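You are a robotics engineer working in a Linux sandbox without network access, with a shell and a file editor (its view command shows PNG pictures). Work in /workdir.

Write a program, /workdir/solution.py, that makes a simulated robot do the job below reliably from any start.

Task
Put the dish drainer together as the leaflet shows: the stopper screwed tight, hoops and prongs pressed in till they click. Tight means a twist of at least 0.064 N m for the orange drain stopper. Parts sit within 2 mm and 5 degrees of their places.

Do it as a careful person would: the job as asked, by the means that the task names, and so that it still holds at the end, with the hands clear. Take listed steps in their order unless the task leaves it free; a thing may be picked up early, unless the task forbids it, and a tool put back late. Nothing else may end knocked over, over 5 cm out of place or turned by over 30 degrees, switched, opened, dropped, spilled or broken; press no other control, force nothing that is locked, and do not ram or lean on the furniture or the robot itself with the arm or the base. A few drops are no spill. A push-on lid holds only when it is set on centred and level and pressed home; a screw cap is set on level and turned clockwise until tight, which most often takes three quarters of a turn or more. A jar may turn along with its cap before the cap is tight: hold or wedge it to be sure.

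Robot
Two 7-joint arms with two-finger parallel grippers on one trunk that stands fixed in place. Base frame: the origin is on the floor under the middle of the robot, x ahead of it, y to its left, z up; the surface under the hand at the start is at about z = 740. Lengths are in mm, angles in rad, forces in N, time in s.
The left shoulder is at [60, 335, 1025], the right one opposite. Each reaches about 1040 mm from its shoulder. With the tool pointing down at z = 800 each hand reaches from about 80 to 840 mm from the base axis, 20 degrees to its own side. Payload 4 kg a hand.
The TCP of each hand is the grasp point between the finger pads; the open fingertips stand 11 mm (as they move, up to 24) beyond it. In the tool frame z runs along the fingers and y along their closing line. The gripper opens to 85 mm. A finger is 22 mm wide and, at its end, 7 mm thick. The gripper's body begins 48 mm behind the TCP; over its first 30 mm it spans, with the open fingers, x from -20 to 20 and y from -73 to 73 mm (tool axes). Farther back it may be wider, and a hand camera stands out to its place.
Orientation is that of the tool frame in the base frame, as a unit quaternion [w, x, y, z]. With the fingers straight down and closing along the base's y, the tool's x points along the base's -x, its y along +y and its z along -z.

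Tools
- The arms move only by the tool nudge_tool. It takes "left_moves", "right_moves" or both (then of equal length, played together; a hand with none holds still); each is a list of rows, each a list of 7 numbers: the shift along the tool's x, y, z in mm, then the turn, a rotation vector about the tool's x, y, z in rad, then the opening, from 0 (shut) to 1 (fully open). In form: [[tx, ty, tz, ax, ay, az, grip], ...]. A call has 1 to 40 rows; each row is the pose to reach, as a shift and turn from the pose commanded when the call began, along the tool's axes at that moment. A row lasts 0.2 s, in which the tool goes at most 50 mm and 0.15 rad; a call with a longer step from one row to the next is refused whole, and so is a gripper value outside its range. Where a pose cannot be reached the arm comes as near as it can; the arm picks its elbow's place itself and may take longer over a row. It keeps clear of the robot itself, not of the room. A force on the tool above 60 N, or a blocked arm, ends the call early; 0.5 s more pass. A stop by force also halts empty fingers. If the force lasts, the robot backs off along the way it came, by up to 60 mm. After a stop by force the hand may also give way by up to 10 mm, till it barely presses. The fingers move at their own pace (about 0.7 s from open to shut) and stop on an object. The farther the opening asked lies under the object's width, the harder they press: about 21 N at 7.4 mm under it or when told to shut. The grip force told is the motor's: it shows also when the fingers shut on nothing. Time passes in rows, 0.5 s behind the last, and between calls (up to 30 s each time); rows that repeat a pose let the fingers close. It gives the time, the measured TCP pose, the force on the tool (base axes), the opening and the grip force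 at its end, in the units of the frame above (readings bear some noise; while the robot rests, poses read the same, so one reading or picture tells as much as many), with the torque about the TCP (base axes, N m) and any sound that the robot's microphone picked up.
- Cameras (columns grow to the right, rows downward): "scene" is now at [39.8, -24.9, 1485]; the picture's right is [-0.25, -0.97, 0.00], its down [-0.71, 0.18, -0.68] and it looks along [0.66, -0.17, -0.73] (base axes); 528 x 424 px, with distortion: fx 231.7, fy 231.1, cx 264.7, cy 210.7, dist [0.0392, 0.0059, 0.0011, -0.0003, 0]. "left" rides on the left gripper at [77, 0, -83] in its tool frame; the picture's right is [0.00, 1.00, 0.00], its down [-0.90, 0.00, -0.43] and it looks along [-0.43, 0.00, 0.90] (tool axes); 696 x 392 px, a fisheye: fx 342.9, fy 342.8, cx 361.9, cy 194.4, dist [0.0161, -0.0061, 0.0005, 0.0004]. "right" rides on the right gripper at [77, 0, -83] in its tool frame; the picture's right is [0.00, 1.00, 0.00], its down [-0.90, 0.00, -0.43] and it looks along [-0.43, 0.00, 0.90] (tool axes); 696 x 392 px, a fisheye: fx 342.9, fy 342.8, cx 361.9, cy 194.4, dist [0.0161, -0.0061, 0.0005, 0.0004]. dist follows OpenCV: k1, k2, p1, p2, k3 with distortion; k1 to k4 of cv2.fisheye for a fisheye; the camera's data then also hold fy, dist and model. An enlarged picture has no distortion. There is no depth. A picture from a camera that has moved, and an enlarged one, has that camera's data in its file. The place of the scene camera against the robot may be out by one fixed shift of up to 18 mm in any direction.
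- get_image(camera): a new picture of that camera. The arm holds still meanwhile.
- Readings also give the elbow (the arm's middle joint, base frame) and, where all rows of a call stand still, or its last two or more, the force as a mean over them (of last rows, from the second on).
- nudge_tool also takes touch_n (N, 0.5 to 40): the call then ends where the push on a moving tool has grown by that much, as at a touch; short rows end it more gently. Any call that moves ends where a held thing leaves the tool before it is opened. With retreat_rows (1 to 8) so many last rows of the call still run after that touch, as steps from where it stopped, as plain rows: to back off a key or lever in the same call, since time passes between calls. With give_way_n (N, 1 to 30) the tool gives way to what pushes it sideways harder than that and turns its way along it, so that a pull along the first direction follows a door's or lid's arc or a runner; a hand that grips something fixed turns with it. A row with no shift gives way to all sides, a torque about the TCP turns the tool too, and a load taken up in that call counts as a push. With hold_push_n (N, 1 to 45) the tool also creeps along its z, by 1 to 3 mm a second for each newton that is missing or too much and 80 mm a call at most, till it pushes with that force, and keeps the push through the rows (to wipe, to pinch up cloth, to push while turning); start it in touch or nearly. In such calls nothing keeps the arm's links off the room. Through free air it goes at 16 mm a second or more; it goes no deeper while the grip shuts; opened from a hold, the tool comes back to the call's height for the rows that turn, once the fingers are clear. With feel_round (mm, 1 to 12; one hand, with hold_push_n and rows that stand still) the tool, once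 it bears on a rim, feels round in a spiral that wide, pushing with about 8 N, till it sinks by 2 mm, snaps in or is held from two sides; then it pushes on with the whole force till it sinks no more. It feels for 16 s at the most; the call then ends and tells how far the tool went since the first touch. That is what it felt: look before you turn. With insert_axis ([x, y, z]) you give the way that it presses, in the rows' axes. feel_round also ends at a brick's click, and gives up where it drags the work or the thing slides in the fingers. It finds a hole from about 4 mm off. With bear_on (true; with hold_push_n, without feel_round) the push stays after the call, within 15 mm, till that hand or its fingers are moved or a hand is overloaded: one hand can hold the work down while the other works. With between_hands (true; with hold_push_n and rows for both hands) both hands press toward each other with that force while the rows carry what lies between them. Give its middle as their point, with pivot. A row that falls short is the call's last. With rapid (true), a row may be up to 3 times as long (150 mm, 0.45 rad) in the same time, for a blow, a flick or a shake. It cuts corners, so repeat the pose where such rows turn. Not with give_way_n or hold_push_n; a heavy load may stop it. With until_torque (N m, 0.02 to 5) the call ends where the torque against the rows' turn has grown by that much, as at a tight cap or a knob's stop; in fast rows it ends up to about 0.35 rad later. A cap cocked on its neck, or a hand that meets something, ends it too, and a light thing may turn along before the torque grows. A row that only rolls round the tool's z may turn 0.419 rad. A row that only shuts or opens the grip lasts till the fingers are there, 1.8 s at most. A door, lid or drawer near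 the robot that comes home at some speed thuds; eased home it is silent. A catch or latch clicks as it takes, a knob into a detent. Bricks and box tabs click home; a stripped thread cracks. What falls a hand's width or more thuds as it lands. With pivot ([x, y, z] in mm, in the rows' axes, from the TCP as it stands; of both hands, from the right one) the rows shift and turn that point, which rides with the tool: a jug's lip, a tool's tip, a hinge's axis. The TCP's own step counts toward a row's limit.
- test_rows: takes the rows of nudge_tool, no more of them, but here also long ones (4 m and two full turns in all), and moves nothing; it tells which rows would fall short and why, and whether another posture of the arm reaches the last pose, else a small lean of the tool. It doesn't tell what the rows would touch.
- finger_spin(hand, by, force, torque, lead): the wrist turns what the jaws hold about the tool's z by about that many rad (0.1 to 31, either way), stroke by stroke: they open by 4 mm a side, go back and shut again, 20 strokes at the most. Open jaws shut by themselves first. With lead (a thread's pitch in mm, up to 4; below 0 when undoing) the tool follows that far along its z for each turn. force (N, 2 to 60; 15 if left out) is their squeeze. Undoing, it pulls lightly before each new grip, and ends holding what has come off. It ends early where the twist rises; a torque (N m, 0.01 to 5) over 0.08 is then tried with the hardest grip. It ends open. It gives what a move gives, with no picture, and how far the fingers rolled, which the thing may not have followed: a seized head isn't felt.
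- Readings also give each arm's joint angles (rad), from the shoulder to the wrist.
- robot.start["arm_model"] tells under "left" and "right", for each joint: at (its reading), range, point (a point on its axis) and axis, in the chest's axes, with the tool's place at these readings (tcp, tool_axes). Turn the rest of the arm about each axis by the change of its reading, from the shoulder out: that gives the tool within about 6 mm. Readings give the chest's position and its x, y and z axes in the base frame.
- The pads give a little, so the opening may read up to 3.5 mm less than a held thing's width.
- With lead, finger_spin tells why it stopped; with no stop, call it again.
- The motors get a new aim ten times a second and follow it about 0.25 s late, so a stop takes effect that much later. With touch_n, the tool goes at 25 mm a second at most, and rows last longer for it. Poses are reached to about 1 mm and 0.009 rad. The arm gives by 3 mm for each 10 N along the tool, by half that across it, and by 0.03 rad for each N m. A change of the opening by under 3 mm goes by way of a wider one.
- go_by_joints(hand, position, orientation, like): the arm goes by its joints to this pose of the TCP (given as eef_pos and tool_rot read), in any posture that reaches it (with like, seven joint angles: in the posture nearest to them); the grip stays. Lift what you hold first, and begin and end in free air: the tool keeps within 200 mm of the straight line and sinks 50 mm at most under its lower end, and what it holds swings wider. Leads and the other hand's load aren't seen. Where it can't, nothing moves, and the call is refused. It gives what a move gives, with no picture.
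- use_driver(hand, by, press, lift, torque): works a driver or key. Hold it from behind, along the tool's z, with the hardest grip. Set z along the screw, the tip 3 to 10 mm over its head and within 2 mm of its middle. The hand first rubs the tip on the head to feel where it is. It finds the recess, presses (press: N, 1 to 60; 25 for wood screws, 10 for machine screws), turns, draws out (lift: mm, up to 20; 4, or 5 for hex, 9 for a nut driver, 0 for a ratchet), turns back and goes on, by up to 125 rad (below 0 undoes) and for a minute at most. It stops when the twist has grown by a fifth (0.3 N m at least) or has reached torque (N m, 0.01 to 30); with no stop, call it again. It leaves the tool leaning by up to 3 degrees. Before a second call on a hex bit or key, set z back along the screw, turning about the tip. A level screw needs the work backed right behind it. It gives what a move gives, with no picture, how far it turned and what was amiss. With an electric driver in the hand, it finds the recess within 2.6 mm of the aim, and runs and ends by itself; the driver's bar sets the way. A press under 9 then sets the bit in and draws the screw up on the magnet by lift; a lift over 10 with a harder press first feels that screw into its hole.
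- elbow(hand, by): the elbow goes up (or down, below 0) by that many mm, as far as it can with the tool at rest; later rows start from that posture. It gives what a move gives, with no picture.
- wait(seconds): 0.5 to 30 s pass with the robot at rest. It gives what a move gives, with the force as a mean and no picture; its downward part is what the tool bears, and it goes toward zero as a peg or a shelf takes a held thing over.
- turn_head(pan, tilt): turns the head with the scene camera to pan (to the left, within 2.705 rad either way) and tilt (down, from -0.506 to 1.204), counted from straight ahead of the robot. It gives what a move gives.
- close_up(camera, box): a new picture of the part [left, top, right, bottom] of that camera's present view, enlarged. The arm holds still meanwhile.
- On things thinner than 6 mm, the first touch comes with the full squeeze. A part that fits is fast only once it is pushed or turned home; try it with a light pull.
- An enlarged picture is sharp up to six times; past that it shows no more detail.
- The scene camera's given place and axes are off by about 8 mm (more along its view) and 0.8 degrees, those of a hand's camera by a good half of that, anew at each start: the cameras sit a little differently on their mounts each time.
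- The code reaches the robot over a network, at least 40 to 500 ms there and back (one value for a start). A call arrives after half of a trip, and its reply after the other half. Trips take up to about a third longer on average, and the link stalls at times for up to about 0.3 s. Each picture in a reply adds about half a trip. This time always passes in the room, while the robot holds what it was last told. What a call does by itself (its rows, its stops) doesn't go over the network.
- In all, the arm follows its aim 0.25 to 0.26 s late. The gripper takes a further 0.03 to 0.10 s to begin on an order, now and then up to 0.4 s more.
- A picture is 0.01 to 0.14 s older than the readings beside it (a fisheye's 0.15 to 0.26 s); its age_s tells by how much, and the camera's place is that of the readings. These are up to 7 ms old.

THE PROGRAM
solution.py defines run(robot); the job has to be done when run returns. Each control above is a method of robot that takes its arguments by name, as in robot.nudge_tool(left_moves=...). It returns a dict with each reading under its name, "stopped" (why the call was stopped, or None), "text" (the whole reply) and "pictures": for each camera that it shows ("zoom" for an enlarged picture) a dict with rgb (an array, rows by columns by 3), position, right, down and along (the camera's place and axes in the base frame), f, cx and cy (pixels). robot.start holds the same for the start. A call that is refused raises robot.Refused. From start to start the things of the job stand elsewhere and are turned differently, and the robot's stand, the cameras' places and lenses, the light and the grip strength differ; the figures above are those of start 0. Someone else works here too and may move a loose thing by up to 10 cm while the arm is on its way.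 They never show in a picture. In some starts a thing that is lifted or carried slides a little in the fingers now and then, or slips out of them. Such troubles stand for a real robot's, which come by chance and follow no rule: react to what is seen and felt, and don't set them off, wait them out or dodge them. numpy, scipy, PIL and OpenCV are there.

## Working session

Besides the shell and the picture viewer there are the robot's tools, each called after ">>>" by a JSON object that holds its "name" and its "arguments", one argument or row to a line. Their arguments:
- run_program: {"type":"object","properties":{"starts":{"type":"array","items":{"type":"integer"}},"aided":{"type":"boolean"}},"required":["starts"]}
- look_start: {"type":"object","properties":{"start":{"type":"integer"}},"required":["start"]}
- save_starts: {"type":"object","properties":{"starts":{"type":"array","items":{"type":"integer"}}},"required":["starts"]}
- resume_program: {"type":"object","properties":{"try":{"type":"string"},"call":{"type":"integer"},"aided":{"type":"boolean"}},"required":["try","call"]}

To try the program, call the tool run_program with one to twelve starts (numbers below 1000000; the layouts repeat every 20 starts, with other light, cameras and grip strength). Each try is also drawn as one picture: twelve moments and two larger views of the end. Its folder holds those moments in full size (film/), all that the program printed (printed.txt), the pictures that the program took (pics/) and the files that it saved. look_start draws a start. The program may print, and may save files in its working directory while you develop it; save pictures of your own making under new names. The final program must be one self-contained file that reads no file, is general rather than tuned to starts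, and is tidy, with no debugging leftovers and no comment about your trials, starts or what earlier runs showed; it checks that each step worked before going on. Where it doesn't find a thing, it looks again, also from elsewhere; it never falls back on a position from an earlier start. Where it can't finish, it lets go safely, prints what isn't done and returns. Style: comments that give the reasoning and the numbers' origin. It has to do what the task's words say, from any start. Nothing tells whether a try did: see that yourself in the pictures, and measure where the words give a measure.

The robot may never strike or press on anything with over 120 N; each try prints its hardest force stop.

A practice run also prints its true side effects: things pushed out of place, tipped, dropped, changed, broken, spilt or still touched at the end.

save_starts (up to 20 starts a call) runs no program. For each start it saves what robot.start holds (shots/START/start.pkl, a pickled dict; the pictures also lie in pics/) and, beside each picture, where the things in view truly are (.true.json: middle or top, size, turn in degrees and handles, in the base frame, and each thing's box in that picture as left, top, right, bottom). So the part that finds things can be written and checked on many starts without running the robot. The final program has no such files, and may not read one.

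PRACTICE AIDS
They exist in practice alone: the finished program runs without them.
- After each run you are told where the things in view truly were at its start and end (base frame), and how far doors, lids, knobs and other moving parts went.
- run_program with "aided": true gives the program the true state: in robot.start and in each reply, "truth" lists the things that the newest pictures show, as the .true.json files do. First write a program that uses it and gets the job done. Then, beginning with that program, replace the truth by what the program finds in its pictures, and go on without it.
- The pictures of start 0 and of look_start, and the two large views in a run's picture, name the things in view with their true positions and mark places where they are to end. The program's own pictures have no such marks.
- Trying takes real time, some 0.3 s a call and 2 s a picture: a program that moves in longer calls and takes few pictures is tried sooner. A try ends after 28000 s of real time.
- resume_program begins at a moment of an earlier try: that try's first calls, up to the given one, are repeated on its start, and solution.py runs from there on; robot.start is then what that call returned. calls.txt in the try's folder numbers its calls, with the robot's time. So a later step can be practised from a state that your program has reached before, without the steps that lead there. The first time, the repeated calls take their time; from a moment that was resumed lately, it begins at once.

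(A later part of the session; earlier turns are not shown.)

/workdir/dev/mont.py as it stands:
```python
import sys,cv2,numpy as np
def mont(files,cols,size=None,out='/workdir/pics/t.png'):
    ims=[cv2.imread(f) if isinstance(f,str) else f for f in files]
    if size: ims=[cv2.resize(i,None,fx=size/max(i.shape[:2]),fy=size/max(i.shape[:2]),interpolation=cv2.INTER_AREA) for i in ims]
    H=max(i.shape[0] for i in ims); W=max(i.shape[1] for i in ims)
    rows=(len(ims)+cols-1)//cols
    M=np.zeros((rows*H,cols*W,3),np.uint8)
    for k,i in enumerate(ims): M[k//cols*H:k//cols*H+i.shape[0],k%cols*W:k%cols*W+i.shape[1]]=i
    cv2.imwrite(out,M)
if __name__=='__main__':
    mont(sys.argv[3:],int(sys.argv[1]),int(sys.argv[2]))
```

```bash
cd /workdir && cat dev/p1_core.py
```

```text
"""Put the dish drainer together in the leaflet's order: stopper, four prongs, six hoops,
cutlery holder, divider.

The right hand does all the work; the left one is parked.  Every thing is a small solid model
that is fitted to the edges in the hand camera's pictures.  The camera is first calibrated on
the drainer base.  Each part is then looked at just before it is gripped, and again, together
with its socket, just before it goes in, so a thing that was moved or that slid in the fingers
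is noticed.  Lengths are in mm, angles in rad, forces in N; a pose is a 4 x 4 matrix.
"""
import itertools
import math

import cv2
import numpy as np
from scipy.spatial import ConvexHull
from scipy.spatial.transform import Rotation

# ---------------------------------------------------------------------------- poses

X, Y, Z = np.eye(3)
DEG = math.pi / 180


def unit(v):
    v = np.asarray(v, float)
    return v / np.maximum(np.linalg.norm(v, axis=-1, keepdims=True), 1e-9)


def pose(rotation=np.eye(3), position=(0, 0, 0)):
    T = np.eye(4)
    T[:3, :3], T[:3, 3] = rotation, position
    return T


def shift(*v):
    return pose(position=np.ravel(v))


def turn(vector):
    return pose(cv2.Rodrigues(np.asarray(vector, float))[0])


def inv(T):
    return pose(T[:3, :3].T, -T[:3, :3].T @ T[:3, 3])


def apply(T, points):
    return np.asarray(points, float) @ T[:3, :3].T + T[:3, 3]


def rotvec(T):
    return Rotation.from_matrix(T[:3, :3]).as_rotvec()


def angle(a, b):
    return math.acos(np.clip(unit(a) @ unit(b), -1, 1))


def yaw_of(T):
    return math.atan2(T[1, 0], T[0, 0])


def nudged(T, step, centre=(0, 0, 0)):
    """T shifted by step[:3] and turned by step[3:6] about its own point `centre` (outer axes)."""
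    c = apply(T, centre)
    return shift(c + step[:3]) @ turn(step[3:6]) @ shift(-c) @ T


def swing(a, b):
    """The least turn that takes direction a to direction b."""
    axis = np.cross(a, b)
    if np.linalg.norm(axis) < 1e-9:
        axis = np.cross(a, Y if abs(unit(a)[1]) < 0.9 else X)
    return turn(unit(axis) * angle(a, b))


# ---------------------------------------------------------------------------- solid models
# Overall sizes and the details were measured on enlarged pictures of the parts.  A model is a
# union of convex pieces, each given by its corners; z = 0 is the foot of the upright part.

def block(x, y, z):
    return np.array(list(itertools.product(x, y, z)), float)


def circle(radius, z=0.0, n=20):
    a = np.arange(n) * 2 * math.pi / n
    return np.stack([radius * np.cos(a), radius * np.sin(a), np.full(n, float(z))], 1)


def lathe(*profile, at=(0, 0, 0)):
    """A round piece through the (height, radius) pairs."""
    return np.vstack([circle(r, z) for z, r in profile]) + at


def plate(half_thickness, *outline):
    """A flat piece in the x-z plane through the (height, half width) pairs."""
    return np.vstack([block((-w, w), (-half_thickness, half_thickness), (z,)) for z, w in outline])


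def hoop_pieces():
    """8 mm wire in the x-z plane: legs 80 apart with collars and pegs, bends of radius 22."""
    pieces = []
    for side in (-1, 1):
        foot = (40 * side, 0, 0)
        pieces += [lathe((0, 2.7), (0.8, 3.5), (11, 3.5), at=foot),
                   lathe((11, 5.3), (14.6, 5.5), (16, 4.4), at=foot),
                   lathe((16, 4), (58, 4), at=foot)]
        bend = [apply(shift(18 * side, 0, 58) @ turn(-Y * side * a) @ shift(22 * side, 0, 0),
                      circle(4)) for a in np.linspace(0, math.pi / 2, 5)]
        pieces += [np.vstack(pair) for pair in zip(bend, bend[1:])]
    bar = apply(shift(0, 0, 80) @ turn(Y * math.pi / 2), lathe((-18, 4), (18, 4)))
    return pieces + [bar]


def skin(pieces, spacing, out=0.0):
    """Points about `spacing` apart on the union of the pieces, or `out` mm outside it."""
    hulls = [ConvexHull(p) for p in pieces]
    points = []
    for hull in hulls:
        for corners, plane in zip(hull.points[hull.simplices], hull.equations):
            n = int(np.linalg.norm(corners - corners[[1, 2, 0]], axis=1).max() / spacing) + 1
            w = np.array([(i, j, n - i - j) for i in range(n + 1) for j in range(n + 1 - i)]) / n
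            points.append(w @ corners + out * plane[:3])
    points = np.vstack(points)
    points = points[np.unique(np.floor(points / spacing), axis=0, return_index=True)[1]]
    for hull in hulls:
        height = (points @ hull.equations[:, :3].T + hull.equations[:, 3]).max(1)
        points = points[height > 0.7 * out - 0.3]
    return points


class Model:
    """A rigid thing: its name, the colour class that shows it and its convex pieces."""

    def __init__(self, name, colour, pieces, spacing=3.0, round_=False):
        self.name, self.colour, self.pieces, self.round = name, colour, pieces, round_
        self.corners = np.vstack(pieces)
        self.centre = (self.corners.min(0) + self.corners.max(0)) / 2
        self.radius = np.linalg.norm(self.corners - self.centre, axis=1).max()
        self.skin = skin(pieces, spacing)

    def lowest(self, T):
        return apply(T, self.corners)[:, 2].min()


STOPPER = Model('stopper', 'orange', [
    lathe((0, 5), (1, 5.9), (10, 5.9)), lathe((10, 11.8), (12, 11.8)),
    lathe((12, 12.7), (27.4, 12.7), (28, 12.1))], 2.0, True)
PRONG = Model('prong', 'orange', [
    lathe((0, 5), (1, 6), (13, 6)), lathe((13, 8.4), (17, 8.4), (22, 7)),
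    lathe((22, 7), (89, 5.8), (93.5, 4.7), (96, 2.6))], 3.0, True)
HOOP = Model('hoop', 'white', hoop_pieces())
HOLDER = Model('holder', 'white', [block((-24, 24), (-40, 40), (0, 72))], 4.0)
DIVIDER = Model('divider', 'orange', [
    plate(1.2, (0, 18.8), (4, 20.8), (66, 20.8), (70, 14)), plate(1.2, (70, 14), (88, 12))])

# The base, with x along its length and z = 0 on the table; the leaflet's "from above" has the
# hoops on the left, the prongs at the top (+y) and the holder's seat on the right (+x).
FLOOR = 4.5
HOOP_SOCKETS = [(-125.0 + 26 * i, y) for i in range(6) for y in (6.0, -74.0)]
PRONG_SOCKETS = [(x, 66.0) for x in (-111.0, -37.0, 37.0, 111.0)]
DRAIN = (43.0, -44.0)
SEAT = (108.0, -34.0)
HOOP_TOP, PRONG_TOP, DRAIN_TOP, SEAT_TOP = 16.0, 18.0, 16.0, 19.0
# Each socket: its place, the height of its top, its outer radius and its bore's radius.
SOCKETS = ([(p, HOOP_TOP, 6.7, 3.75) for p in HOOP_SOCKETS]
           + [(p, PRONG_TOP, 9.8, 6.25) for p in PRONG_SOCKETS] + [(DRAIN, DRAIN_TOP, 12.2, 6.5)])
SEAT_INNER, SEAT_OUTER = (24.4, 40.4), (27.6, 43.6)


def walls(centre, inner, outer, top):
    """Four walls round a rectangle."""
    (a, b), (c, d) = inner, outer
    sides = [block((s * a, s * c), (-d, d), (0, top)) for s in (-1, 1)]
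    sides += [block((-c, c), (s * b, s * d), (0, top)) for s in (-1, 1)]
    return [side + (*centre, 0) for side in sides]


BASE = Model('base', 'teal', [block((-150, 150), (-100, 100), (0, FLOOR))]
             + walls((0, 0), (146, 96), (150, 100), 22) + walls(SEAT, SEAT_INNER, SEAT_OUTER, SEAT_TOP)
             + [lathe((FLOOR, r), (top, r), at=(*p, 0)) for p, top, r, _ in SOCKETS], 4.0)

# What else stands on the table.  The boards are 9 thick and carry the parts in black stands.
BOARD = 9.0
HOOP_STANDS = [(-105.0 + 42 * i, 36.0) for i in range(6)]
PRONG_STANDS = [(-90.0 + 60 * i, -60.0) for i in range(4)]
DIVIDER_STAND = (-35.0, -60.0)
HOOP_BOARD = Model('hoop board', None, [block((-130, 130), (-95, 95), (0, BOARD))] + [
    lathe((BOARD, 7), (21, 7), at=(x, y + leg, 0)) for x, y in HOOP_STANDS for leg in (-40, 40)] + [
    lathe((BOARD, 10), (21, 10), at=(*p, 0)) for p in PRONG_STANDS], 5.0)
FITTINGS_BOARD = Model('fittings board', None, [
    block((-80, 80), (-95, 95), (0, BOARD)), block((-26, 26), (-6, 6), (BOARD, 29)) + (*DIVIDER_STAND, 0),
    lathe((BOARD, 11), (18, 11), at=(35, -60, 0))], 5.0)
# The leaflet is an A3 card; its lower edge lies along y and it leans back toward +x.
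LEAFLET = Model('leaflet', 'white', [np.vstack([block((0, 3), (-210, 210), (0,)),
                                                block((135, 138), (-210, 210), (265,))])], 8.0)


# ---------------------------------------------------------------------------- the gripper

FULL_OPENING = 85.0


def fingertip(gap):
    """How far the fingertips stand beyond the TCP: 11 when open, 24 when shut."""
    return 24.0 - 13.0 * (min(max(gap, 0.0), FULL_OPENING) / FULL_OPENING) ** 2.5


def finger_boxes(gap):
    """The pads, their backs and the knuckles, as (x, y, z) ranges in the tool frame."""
    g, tip = gap / 2, fingertip(gap)
    one = [((-11, 11), (g, g + 7), (tip - 38, tip)),
           ((-8, 8), (g + 7, g + 14), (tip - 45, tip - 6.5)),
           ((-19, 19), (g, g + 34), (tip - 60, tip - 39))]
    return one + [(x, (-y[1], -y[0]), z) for x, y, z in one]


def hand_boxes(gap):
    """The whole hand as boxes, measured on side views of it."""
    w = 58 + 0.22 * gap
    return np.array(finger_boxes(gap) + [
        ((-20, 20), (-w, w), (-100, -48)),           # palm and linkage
        ((-39, 39), (-39, 39), (-150, -97)),         # motor housing
        ((-48, 48), (-55, 55), (-360, -150)),        # wrist
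        ((38, 100), (-14, 14), (-126, -84)),         # camera on its stalk
        ((-56, -30), (-25, 25), (-123, -84)),        # box opposite the camera
        ((30, 81), (-48, 48), (-172, -135))], float)  # the wrist's sensor head
```

```bash
cd /workdir && cat dev/p2_vision.py dev/lib.py dev/t1.py
```

```text
# ---------------------------------------------------------------------------- pictures

class Shot:
    """One picture with its camera's data.  `lens` is the calibrated correction to that data."""

    def __init__(self, picture, lens=np.eye(4), mount=None, gap=None):
        self.rgb = np.asarray(picture['rgb'], np.float32)
        self.height, self.width = self.rgb.shape[:2]
        axes = np.stack([picture['right'], picture['down'], picture['along']], 1)
        self.given = pose(Rotation.from_matrix(axes).as_matrix(), picture['position'])
        self.f = np.array([picture['f'], picture.get('fy', picture['f'])], float)
        self.middle = np.array([picture['cx'], picture['cy']], float)
        self.model, self.dist = picture.get('model'), picture.get('dist')
        self.gap = gap
        self.maps = {}
        self.calibrate(lens, mount)

    def calibrate(self, lens, mount):
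        self.frame = self.given @ lens
        self.tool = None if mount is None else self.given @ inv(mount)
        self.maps.pop('fingers', None)

    def pixels(self, c):
        """Pixels of points given in the camera's frame."""
        depth = np.maximum(c[..., 2:], 1e-3)
        q = c[..., :2] / depth
        r2 = (q * q).sum(-1, keepdims=True)
        if self.model == 'fisheye':
            r = np.sqrt(r2) + 1e-9
            t = np.arctan(r)
            q = q / r * t * np.polyval([*self.dist[::-1], 1], t * t)
        elif self.model is not None:
            k1, k2, p1, p2, k3 = self.dist
            r2 = np.minimum(r2, 9.0)
            xy = q[..., :1] * q[..., 1:]
            q = (q * np.polyval([k3, k2, k1, 1], r2) + 2 * xy * (p1, p2)
                 + (r2 + 2 * q * q) * (p2, p1))
        return q * self.f + self.middle

    def project(self, points):
        return self.pixels(apply(inv(self.frame), points))

    def within(self, uv, margin=0.0):
        return ((uv >= margin) & (uv <= np.array([self.width, self.height]) - 1 - margin)).all(-1)

    def pick(self, image, uv):
        """The nearest pixels of an image that has this picture's size."""
        u = np.clip(uv[..., 0] + 0.5, 0, self.width - 1).astype(int)
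        v = np.clip(uv[..., 1] + 0.5, 0, self.height - 1).astype(int)
        return image[v, u]

    def paint(self, depth, pieces):
        """Draw convex pieces (base frame) into a depth picture."""
        to_camera = inv(self.frame)
        for c in sorted((apply(to_camera, p) for p in pieces), key=lambda c: -c[:, 2].mean()):
            if c[:, 2].min() > 10:
                outline = cv2.convexHull(np.clip(self.pixels(c), -9999, 9999).round().astype(np.int32))
                cv2.fillConvexPoly(depth, outline, float(c[:, 2].mean()))
        return depth

    def cover(self, things=()):
        """Depth picture of what may hide other things: the fingers and the given (model, pose)s."""
        if 'fingers' not in self.maps:
            depth = np.full((self.height, self.width), 1e6, np.float32)
            if self.gap is not None:
                boxes = [block(*b) for b in finger_boxes(self.gap)] + [block(*hand_boxes(self.gap)[6])]
                self.paint(depth, [apply(self.tool, b) for b in boxes])
                depth = cv2.erode(depth, np.ones((9, 9), np.uint8))
            self.maps['fingers'] = depth
        pieces = [apply(T, p) for model, T in things for p in model.pieces]
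        if not pieces:
            return self.maps['fingers']
        others = self.paint(np.full_like(self.maps['fingers'], 1e6), pieces)
        return np.minimum(self.maps['fingers'], cv2.erode(others, np.ones((5, 5), np.uint8)))

    def smooth(self):
        if 'smooth' not in self.maps:
            self.maps['smooth'] = cv2.GaussianBlur(self.rgb, (0, 0), 0.8)
        return self.maps['smooth']

    def colour(self, name):
        """How much each pixel looks like the colour class, from 0 to 1."""
        if name not in self.maps:
            self.maps[name] = colour_class(self.smooth(), name).astype(np.float32)
        return self.maps[name]

    def plan_view(self, image, corner, size, z, step):
        """An image of this picture's size seen from above on the level z; also where it is valid."""
        xs, ys = (corner[k] + step * np.arange(int(size[k] / step)) for k in (0, 1))
        grid = np.stack(np.broadcast_arrays(xs[:, None], ys[None], z), -1)
        uv = self.project(grid)
        valid = self.within(uv) & (self.pick(self.cover(), uv) > 1e5)
        return self.pick(image, uv), valid


def ramp(x, low, high):
    return np.clip((x - low) / (high - low), 0, 1)


def colour_class(rgb, name):
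    r, g, b = np.moveaxis(rgb + 4.0, -1, 0)
    if name == 'teal':      # green and blue alike, little red; the cloth is greener, the tub bluer
        return ramp(g / r, 1.1, 1.3) * ramp(b / g, 0.68, 0.78) * ramp(b / g, 1.3, 1.18)
    if name == 'orange':
        hue = (g - b) / np.maximum(r - b, 1)
        return ramp(hue, 0.48, 0.38) * ramp(r - b, 15, 35) * ramp(g / r, 0.8, 0.7)
    return ramp(b / r, 0.58, 0.72) * ramp(g / r, 1.2, 1.08) * ramp(g, 60, 90)


# ---------------------------------------------------------------------------- edge fitting
# An edge list holds points in the model's frame, the edge's normal in the picture, and a cue:
# OUTLINE (the model's colour ends along the normal) or RISE (it gets brighter along the normal).

OUTLINE, RISE = 0, 1


def outline_edges(model, shot, M):
    """Points on the model's silhouette; M is its pose in the camera's frame."""
    hulls, found = [], []
    for piece in model.pieces:
        c = apply(M, piece)
        if c[:, 2].min() < 10:
            continue
        q = c[:, :2] / c[:, 2:]
        order = cv2.convexHull(q.astype(np.float32), returnPoints=False)[:, 0]
        a, b = q[order], q[np.roll(order, -1)]
        normal = unit((b - a) @ [[0, -1], [1, 0]])
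        normal *= np.sign(((a - a.mean(0)) * normal).sum())
        hulls.append((normal, (normal * a).sum(1)))
        # Spread the points evenly round the outline, about 7 pixels apart.
        ends = np.r_[0, np.cumsum(np.linalg.norm(b - a, axis=1))]
        s = np.linspace(0, ends[-1], int(np.clip(ends[-1] * shot.f[0] / 7, 6, 240)), endpoint=False)
        s += ends[-1] / len(s) / 2
        k = np.clip(np.searchsorted(ends, s) - 1, 0, len(a) - 1)
        t = ((s - ends[k]) / np.maximum(np.diff(ends)[k], 1e-12))[:, None]
        p0, p1 = piece[order][k], piece[np.roll(order, -1)][k]
        found.append((p0 + t * (p1 - p0), p1 - p0, normal[k]))
    if not found:
        return np.zeros((0, 3)), np.zeros((0, 2)), np.zeros(0, int)
    points, tangents, outward = (np.vstack(part) for part in zip(*found))
    c = apply(M, points)
    beyond = c[:, :2] / c[:, 2:] + outward * 1.5 / shot.f[0]
    free = np.all([(beyond @ n.T - d).max(1) > 0 for n, d in hulls], 0)
    normals = picture_normals(shot, M, points, tangents)
    normals *= np.sign((normals * outward).sum(1))[:, None]
    return points[free], normals[free], np.full(free.sum(), OUTLINE)


def picture_normals(shot, M, points, tangents):
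    along = shot.pixels(apply(M, points + 0.1 * unit(tangents))) - shot.pixels(apply(M, points))
    return unit(along @ [[0, -1], [1, 0]])


def wall_edges(shot, M, points, facing, up):
    """Upper (up = 1) or lower (-1) edges of upright walls that face the camera.

    Lit from above, a wall is darker than the level surfaces that it meets."""
    sight = unit(inv(M)[:3, 3] - points)
    seen = (sight * facing).sum(1) > 0.1
    points, facing, up = points[seen], facing[seen], up[seen]
    normals = picture_normals(shot, M, points, np.cross(Z, facing))
    away = shot.pixels(apply(M, points + 0.1 * up[:, None] * Z)) - shot.pixels(apply(M, points))
    return points, normals * np.sign((normals * away).sum(1))[:, None], np.full(len(points), RISE)


def rectangle(centre, half, z, spacing):
    """Points along a level rectangle, with the outward direction at each."""
    rows = []
    for k, side in itertools.product((0, 1), (-1, 1)):
        for t in np.arange(-half[1 - k] + 3, half[1 - k] - 2.9, spacing):
            p, n = np.zeros(3), np.zeros(3)
            p[k], p[1 - k], n[k] = side * half[k], t, side
            rows.append(np.r_[p + (*centre, z), n])
    return np.array(rows)


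def base_walls():
    """Rows of (point, the way its wall faces, upper or lower) for the base's sharp edges.

    Bores and the seat have a 1.5 mm lead-in; the outer edges are broken by 0.5 mm."""
    rows = []
    for place, top, outer, bore in SOCKETS:
        out = circle(1.0, n=28)
        rows += [np.c_[out * bore + (*place, top - 1.5), -out, np.ones(28)],
                 np.c_[out * outer + (*place, top - 0.5), out, np.ones(28)],
                 np.c_[out * outer + (*place, FLOOR), out, -np.ones(28)]]
    for half, facing, z, up in ((SEAT_INNER, -1, SEAT_TOP - 1.5, 1), (SEAT_INNER, -1, FLOOR, -1),
                                (SEAT_OUTER, 1, SEAT_TOP - 0.5, 1), (SEAT_OUTER, 1, FLOOR, -1)):
        r = rectangle(SEAT, half, z, 3.0)
        rows.append(np.c_[r[:, :3], facing * r[:, 3:], np.full(len(r), up)])
    return np.vstack(rows)


BASE_WALLS = base_walls()
HOLDER_RIM = rectangle((0, 0), (21.5, 37.5), 71.6, 2.0)
BASE_OUTLINE = Model('base', 'teal', [np.vstack([
    lathe((1, 18), (21, 18), at=(x, y, 0)) for x in (-132, 132) for y in (-82, 82)])], 30.0)


def edges_of(model, shot, M):
    if model is BASE:
        return wall_edges(shot, M, BASE_WALLS[:, :3], BASE_WALLS[:, 3:6], BASE_WALLS[:, 6])
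    edges = outline_edges(model, shot, M)
    if model is HOLDER:     # its bright rim against the shaded inside
        rim = wall_edges(shot, M, HOLDER_RIM[:, :3], -HOLDER_RIM[:, 3:], np.ones(len(HOLDER_RIM)))
        edges = tuple(np.concatenate(pair) for pair in zip(edges, rim))
    return edges


def seek_edges(model, shot, M, reach, cover):
    """Search up to `reach` mm across each of the model's edges for that edge in the picture.

    Returns the points, their normals, the pixels found, mm per pixel, and which were found."""
    points, normals, cue = edges_of(model, shot, M)
    c = apply(M, points)
    uv = shot.pixels(c)
    keep = (c[:, 2] > 20) & shot.within(uv, 4) & (shot.pick(cover, uv) > c[:, 2] + 3)
    points, normals, cue, uv = points[keep], normals[keep], cue[keep], uv[keep]
    scale = c[keep, 2] / shot.f[0]
    if not len(points):
        return points, normals, uv, scale, np.zeros(0, bool)
    half = int(np.clip(reach / np.median(scale), 2, 60))
    steps = np.arange(-half - 4, half + 5)
    line = uv[:, None] + steps[None, :, None] * normals[:, None]
    along = (normals @ [[0, -1], [1, 0]])[:, None]

    def sample(image):
        return sum(cv2.remap(image, (line + k * along).astype(np.float32), None, cv2.INTER_LINEAR,
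                             borderMode=cv2.BORDER_REPLICATE) for k in (-1.5, 0, 1.5)) / 3

    rgb = sample(shot.smooth())
    change = (rgb[:, 2:] - rgb[:, :-2])[:, 2:-2]
    level = rgb.mean(2)[:, 3:-3] + 40
    strength = np.where((cue == RISE)[:, None], change.sum(2) / math.sqrt(3),
                        np.linalg.norm(change, axis=2)) / level
    mine = sample(shot.colour(model.colour))
    trust = np.where((cue == RISE)[:, None], 1.0, np.clip(mine[:, :-6] - 0.8 * mine[:, 6:], 0.03, 1))
    inner = strength[:, 1:-1]
    peak = (inner >= strength[:, :-2]) & (inner >= strength[:, 2:])
    nearness = np.exp(-0.7 * (steps[4:-4] / half) ** 2)
    score = np.sqrt(np.maximum(inner, 0)) * peak * trust[:, 1:-1] * nearness
    best, rows = score.argmax(1), np.arange(len(points))
    left, mid, right = (strength[rows, best + k] for k in range(3))
    offset = best - half + np.clip(0.5 * (left - right) / np.minimum(left - 2 * mid + right, -1e-6), -1, 1)
    found = (mid > 0.04) & (score[rows, best] > 0.03)
    return points, normals, uv + offset[:, None] * normals, scale, found


def fit_edges(model, shots, places, sigma, reaches, covers):
    """Least squares on the edges, searching ever closer.

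    places(x) gives the model's pose in each camera for the parameters x, which start at 0 and
    are expected within sigma.  Returns x and, for each shot, (edges that agree, edges in view)."""
    sigma = np.asarray(sigma, float)
    x = np.zeros(len(sigma))
    for reach in reaches:
        seen = [seek_edges(model, shot, M, reach, cover) for shot, M, cover in zip(shots, places(x), covers)]
        found = np.concatenate([s[4] for s in seen])
        scale = np.concatenate([s[3] for s in seen])

        def misses(x):
            return np.concatenate([((shot.pixels(apply(M, p)) - uv) * n).sum(1) * mm
                                   for shot, M, (p, n, uv, mm, _) in zip(shots, places(x), seen)])

        r = misses(x)
        slope = np.stack([(misses(x + d) - r) / 1e-3 for d in np.diag(sigma * 1e-3)], 1)
        step = np.zeros(len(x))
        for width in (0.6, 0.4, 0.25, 0.2, 0.2):
            spread = np.maximum(width * reach, 0.6 * scale)
            # Neighbouring points share their errors: eight of them count as one measurement.
            w = found / (1 + ((r + slope @ step) / spread) ** 2) ** 2 / spread ** 2 / 8
            step = -np.linalg.solve((slope.T * w) @ slope + np.eye(len(x)), (slope.T * w) @ r + x / sigma)
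        x = x + step * sigma
    agree = found & (np.abs(misses(x)) < np.maximum(0.45, 1.1 * scale))
    parts = np.split(agree, np.cumsum([len(s[0]) for s in seen])[:-1])
    return x, np.array([(part.sum(), len(part)) for part in parts])


def refine(model, T, shots, sigma, reaches, others=(), axes=np.eye(4), centre=None):
    """Fit a pose near T.  sigma: three shifts and three turns, along the axes of `axes`.

    Returns the pose and the share of the edges in view that agree with it."""
    centre = model.centre if centre is None else centre

    def placed(x):
        return axes @ nudged(inv(axes) @ T, x, centre)

    views = [inv(s.frame) for s in shots]

    def places(x):
        P = placed(x)
        return [V @ P for V in views]

    x, counts = fit_edges(model, shots, places, sigma, reaches, [s.cover(others) for s in shots])
    agree, total = counts.sum(0)
    return placed(x), agree / max(total, 25)


# ---------------------------------------------------------------------------- finding the base

def base_candidates(shot, table):
    """Places of teal patches that could be the base, the likeliest first."""
    corner, step = np.array([100.0, -900.0]), 4.0
    teal, valid = shot.plan_view(shot.colour('teal'), corner, (900, 1500), table + 12, step)
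    mask = cv2.morphologyEx(((teal > 0.5) & valid).astype(np.uint8), cv2.MORPH_CLOSE, np.ones((3, 3)))
    ranked = []
    for patch in cv2.findContours(mask, cv2.RETR_EXTERNAL, cv2.CHAIN_APPROX_SIMPLE)[0]:
        box = corner + step * cv2.boxPoints(cv2.minAreaRect(patch))[:, ::-1]
        short, long = sorted((box[1] - box[0], box[2] - box[1]), key=np.linalg.norm)
        miss = abs(np.linalg.norm(long) - 305) + abs(np.linalg.norm(short) - 205)
        if miss < 260:
            ranked.append((miss, shift(*box.mean(0), table) @ turn(Z * math.atan2(long[1], long[0]))))
    return [T for _, T in sorted(ranked, key=lambda c: c[0])]


FLAT = 1e-4     # the sigma of a turn or shift that is ruled out


def fit_base(T, shot, others=()):
    """From a rough pose: the outline first, then the sockets, which tell its two ends apart."""
    level = (20, 20, 3, FLAT, FLAT, 0.2)
    T, _ = refine(BASE_OUTLINE, T, [shot], level, (20, 10, 5, 3), others)
    return max((refine(BASE, T @ turn(Z * a), [shot], (5, 5, 3, FLAT, FLAT, 0.03), (5, 3, 2, 1, 1), others)
                for a in (0, math.pi)), key=lambda fit: fit[1])


def calibrate(T, shots):
    """The camera's true place on its mount, and the base's pose, from views all round it.

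    The task gives the mount's error as some 4 mm and half a degree."""
    def lens(x):
        return nudged(np.eye(4), x)

    def base(x):
        return nudged(T, np.r_[x[6:9], 0, 0, x[9]])

    sigma = (4, 4, 6, 0.01, 0.01, 0.01, 8, 8, 8, 0.03)
    # Fit each view by itself first, and start from the mount that explains those poses best.
    alone = [fit_base(T, s)[0] for s in shots]
    marks = block((-120, 120), (-70, 70), (16,))

    def misses(x):
        return np.concatenate([(s.pixels(apply(inv(s.given @ lens(x)) @ base(x), marks))
                                - s.project(apply(A, marks))).ravel() * 250 / s.f[0]
                               for s, A in zip(shots, alone)])

    r = misses(np.zeros(10))
    slope = np.stack([(misses(d) - r) / 1e-3 for d in np.diag(np.array(sigma) * 1e-3)], 1)
    start = -np.linalg.solve(slope.T @ slope + np.eye(10), slope.T @ r) * sigma
    x, counts = fit_edges(BASE, shots, lambda x: [inv(s.given @ lens(start + x)) @ base(start + x) for s in shots],
                          sigma, (3, 2, 1.2, 0.8, 0.8), [s.cover() for s in shots])
    return lens(start + x), base(start + x), counts[:, 0] / np.maximum(counts[:, 1], 25)
import sys,glob,time,pickle,os
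exec(''.join(open(f).read() for f in sorted(glob.glob('/workdir/dev/p[0-9]_*.py'))))
sys.path.insert(0,'/workdir/dev')
from mont import mont
def load(run,name):
    o=pickle.load(open(f'/workdir/runs/{run}/{name}.pkl','rb')); return list(o['pictures'].values())[0]
def draw(model,T,shot,im=None,reach=1.0,others=(),z=1):
    if im is None: im=cv2.resize(shot.rgb[:,:,::-1].astype(np.uint8),None,fx=z,fy=z,interpolation=cv2.INTER_CUBIC)
    M=inv(shot.frame)@T
    p,n,uv,mm,found=seek_edges(model,shot,M,reach,shot.cover(others))
    q=shot.pixels(apply(M,p)); ok=found&(np.abs(((q-uv)*n).sum(1))*mm<np.maximum(.45,1.1*mm))
    for a,k in zip(q,ok): cv2.circle(im,tuple((((a+.5)*z-.5)*16).round().astype(int)),16,(0,255,0) if k else (255,0,255),-1,cv2.LINE_AA,4)
    return im
from lib import *
MOUNT=pose(Rotation.from_matrix(np.array([[0,1,0],[-.9025,0,-.4307],[-.4307,0,.9025]]).T).as_matrix(),(76.8,0,-83.1))
shots=[Shot(load('004_start3',f'v{k}z'),mount=MOUNT,gap=85) for k in range(8)]
t=time.time(); C=base_candidates(shots[0],740); print(len(C),time.time()-t)
T,q=fit_base(C[0],shots[0]); print(T[:3,3],yaw_of(T)/DEG,q,time.time()-t)
for sel in [range(8),[0,2,4],[0,1,3,5],[0,2,5]]:
    L,B,q=calibrate(T,[shots[i] for i in sel]); print(np.round(L[:3,3],2),np.round(rotvec(L),4),np.round(B[:3,3],2),yaw_of(B)/DEG,np.round(q,2),time.time()-t)
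L,B,q=calibrate(T,shots)
for s in shots: s.calibrate(L,MOUNT)
z=Shot(load('004_start3','v0_1z'),L,MOUNT,85)
mont([draw(BASE,B,shots[0]),draw(BASE_OUTLINE,B,shots[5]),draw(BASE,B,z)],3)
pickle.dump((L,B),open('cal3.pkl','wb'))
```

```bash
cd /workdir && cat dev/base0.py truth.py dev/mont.py
```

```text
import numpy as np, cv2, pickle, math
from scipy.spatial.transform import Rotation as Rot

def qmat(q): return Rot.from_quat([q[1],q[2],q[3],q[0]]).as_matrix()
def mq(R):
    q=Rot.from_matrix(R).as_quat(); return [float(q[3]),float(q[0]),float(q[1]),float(q[2])]
def rz(a): return Rot.from_rotvec([0,0,a]).as_matrix()
DOWN=np.diag([-1.,1,-1])
class B:
    def __init__(s,robot):
        s.r=robot; s.last=robot.start; s.n=0
        s.grip={'left':1.0,'right':1.0}
    def pose(s,h):
        return np.array(s.last[h+'_eef_pos'],float), qmat(s.last[h+'_tool_rot'])
    def do(s,name,**k):
        o=getattr(s.r,name)(**k)
        if 'left_eef_pos' in o: s.last=o
        return o
    def move(s,h,p,R,g=None,step=45,**k):
        if g is None: g=s.grip[h]
        s.grip[h]=g
        p0,R0=s.pose(h)
        d=R0.T@(np.array(p,float)-p0); w=Rot.from_matrix(R0.T@R).as_rotvec()
        n=max(1,int(np.ceil(max(np.linalg.norm(d)/step,np.linalg.norm(w)/0.14))))
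        rows=[[*map(float,d*(i+1)/n),*map(float,w*(i+1)/n),g] for i in range(n)]
        return s.do('nudge_tool',**{h+'_moves':rows},**k)
    def save(s,o,name):
        pickle.dump(o,open(f'{name}.pkl','wb'))
        for c,p in o['pictures'].items():
            cv2.imwrite(f'my_{name}_{c}.png',p['rgb'][:,:,::-1])

CAM_P=np.array([77.,0,-83]); CAM_A=np.array([-0.4307,0,0.9025])
def unit(v): v=np.array(v,float); return v/np.linalg.norm(v)
def project(p,X):
    d=np.atleast_2d(X)-p['position']
    c=np.stack([d@p['right'],d@p['down'],d@p['along']],-1)
    fy=p.get('fy',p['f'])
    if p.get('model')=='fisheye':
        r=np.hypot(c[:,0],c[:,1]); th=np.arctan2(r,c[:,2]); k=p['dist']
        td=th*(1+k[0]*th**2+k[1]*th**4+k[2]*th**6+k[3]*th**8); s=td/np.maximum(r,1e-9)
        return np.stack([p['f']*c[:,0]*s+p['cx'],fy*c[:,1]*s+p['cy']],-1)
    x,y=c[:,0]/c[:,2],c[:,1]/c[:,2]
    if p.get('model')=='radial':
        k1,k2,p1,p2,k3=p['dist']; r2=x*x+y*y; s=1+k1*r2+k2*r2*r2+k3*r2**3
        x,y=x*s+2*p1*x*y+p2*(r2+2*x*x),y*s+p1*(r2+2*y*y)+2*p2*x*y
    return np.stack([p['f']*x+p['cx'],fy*y+p['cy']],-1)
def view_pose(target,az,el,dist,lift=0.25):
    # camera looks at target along azimuth az, el below horizontal
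    pitch=(np.pi/2-el)-np.arcsin(0.4307)+lift
    R=rz(az)@Rot.from_rotvec([0,-pitch,0]).as_matrix()@DOWN
    d=np.array([np.cos(az)*np.cos(el),np.sin(az)*np.cos(el),-np.sin(el)])
    return np.array(target)-d*dist-R@CAM_P,R
def zoom(b,h,X,half,name):
    o=b.do('get_image',camera=h); b.save(o,name)
    u,v=project(o['pictures'][h],X)[0]
    o=b.do('close_up',camera=h,box=[int(max(0,u-half)),int(max(0,v-half)),int(min(696,u+half)),int(min(392,v+half))]); o['pose']=b.pose(h); b.save(o,name+'z')
def truth(o,name): return [t for t in o['truth'] if name in t['name']]
def brief(b,tag,h='right'):
    o=b.last; p,R=b.pose(h)
    extra=[l for l in o['text'].split('\n') if not any(l.startswith(x) for x in ['t:','left_','right_','chest','head','left joints','right joints'])]
    print(tag,'t',o['t'],p,np.round(Rot.from_matrix(R@DOWN.T).as_rotvec(),3),'F',o[h+'_wrist_force'],'T',o[h+'_torque'],'gap',o[h+'_finger_gap'],o[h+'_finger_force'],o['stopped'],extra)
def fine(b,h,p,R,g=None,n=3):
    for i in range(n):
        b.move(h,p,R,g)
        if np.abs(b.pose(h)[0]-p).max()<0.25: break
def rows(b,h,rs,**k): return b.do('nudge_tool',**{h+'_moves':[[float(x) for x in r] for r in rs]},**k)
def grip(b,h,g,n=5):
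    b.grip[h]=g; return rows(b,h,[[0,0,0,0,0,0,g]]*n)
def ry(a): return Rot.from_rotvec([0,a,0]).as_matrix()
SH=np.array([60,-335,1024.8])
def ik(p,R,sw=0.3):
    W=np.array(p)-R[:,2]*309.5; d=W-SH; L=np.linalg.norm(d); u=d/L
    a=(420.8**2-314.4**2+L*L)/(2*L); h=np.sqrt(420.8**2-a*a)
    up=unit(np.array([0,0,1.])-u*u[2]); side=np.cross(u,up)
    E=SH+a*u+h*(np.cos(sw)*up+np.sin(sw)*side)
    e=unit(E-SH); q1=np.arctan2(e[1],e[0]); q2=np.arccos(e[2]); M=rz(q1)@ry(q2)
    f=M.T@unit(W-E); q3=-np.arctan2(f[1],f[0]); q4=np.arccos(f[2]); M=M@rz(-q3)@ry(q4)
    g=M.T@R[:,2]; q5=-np.arctan2(g[1],g[0]); q6=np.arccos(g[2]); M=M@rz(-q5)@ry(q6)
    x=-M.T@R[:,0]; q7=-np.arctan2(x[1],x[0])
    return np.array([q1,q2,q3,q4,q5,q6,q7])
def goj(b,p,R,sw=0.3):
    q=ik(p,R,sw); t=b.last['t']
    o=b.do('go_by_joints',hand='right',position=[float(x) for x in p],orientation=mq(R),like=[float(x) for x in q])
    print('goj dt',round(o['t']-t,1),np.round(q,2),np.round(np.array(o['right_joint angles'])-q,2),np.round(b.pose('right')[0]-p,1))
import json,glob
def things(s):
    out={}
    for c in ['scene','left','right']:
        for t in json.load(open(f'/workdir/shots/{s}/pics/000_{c}.true.json'))['things']:
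            out[(t['name'],tuple(t['centre']))]=t
    return list(out.values())
if __name__=='__main__':
  import pickle
  for s in range(20):
    T=things(s)
    d=pickle.load(open(f'shots/{s}/start.pkl','rb'))
    print('---',s,d['left_eef_pos'],d['right_eef_pos'])
    seen={}
    for t in T:
        seen.setdefault(t['name'],[]).append(t)
    for n,l in seen.items():
        t=l[0]
        print('  ',len(l),n,t['centre'],t.get('size'),t.get('yaw'),t.get('tilt'))
import sys,cv2,numpy as np
def mont(files,cols,size=None,out='/workdir/pics/t.png'):
    ims=[cv2.imread(f) if isinstance(f,str) else f for f in files]
    if size: ims=[cv2.resize(i,None,fx=size/max(i.shape[:2]),fy=size/max(i.shape[:2]),interpolation=cv2.INTER_AREA) for i in ims]
    H=max(i.shape[0] for i in ims); W=max(i.shape[1] for i in ims)
    rows=(len(ims)+cols-1)//cols
    M=np.zeros((rows*H,cols*W,3),np.uint8)
    for k,i in enumerate(ims): M[k//cols*H:k//cols*H+i.shape[0],k%cols*W:k%cols*W+i.shape[1]]=i
    cv2.imwrite(out,M)
if __name__=='__main__':
    mont(sys.argv[3:],int(sys.argv[1]),int(sys.argv[2]))
```

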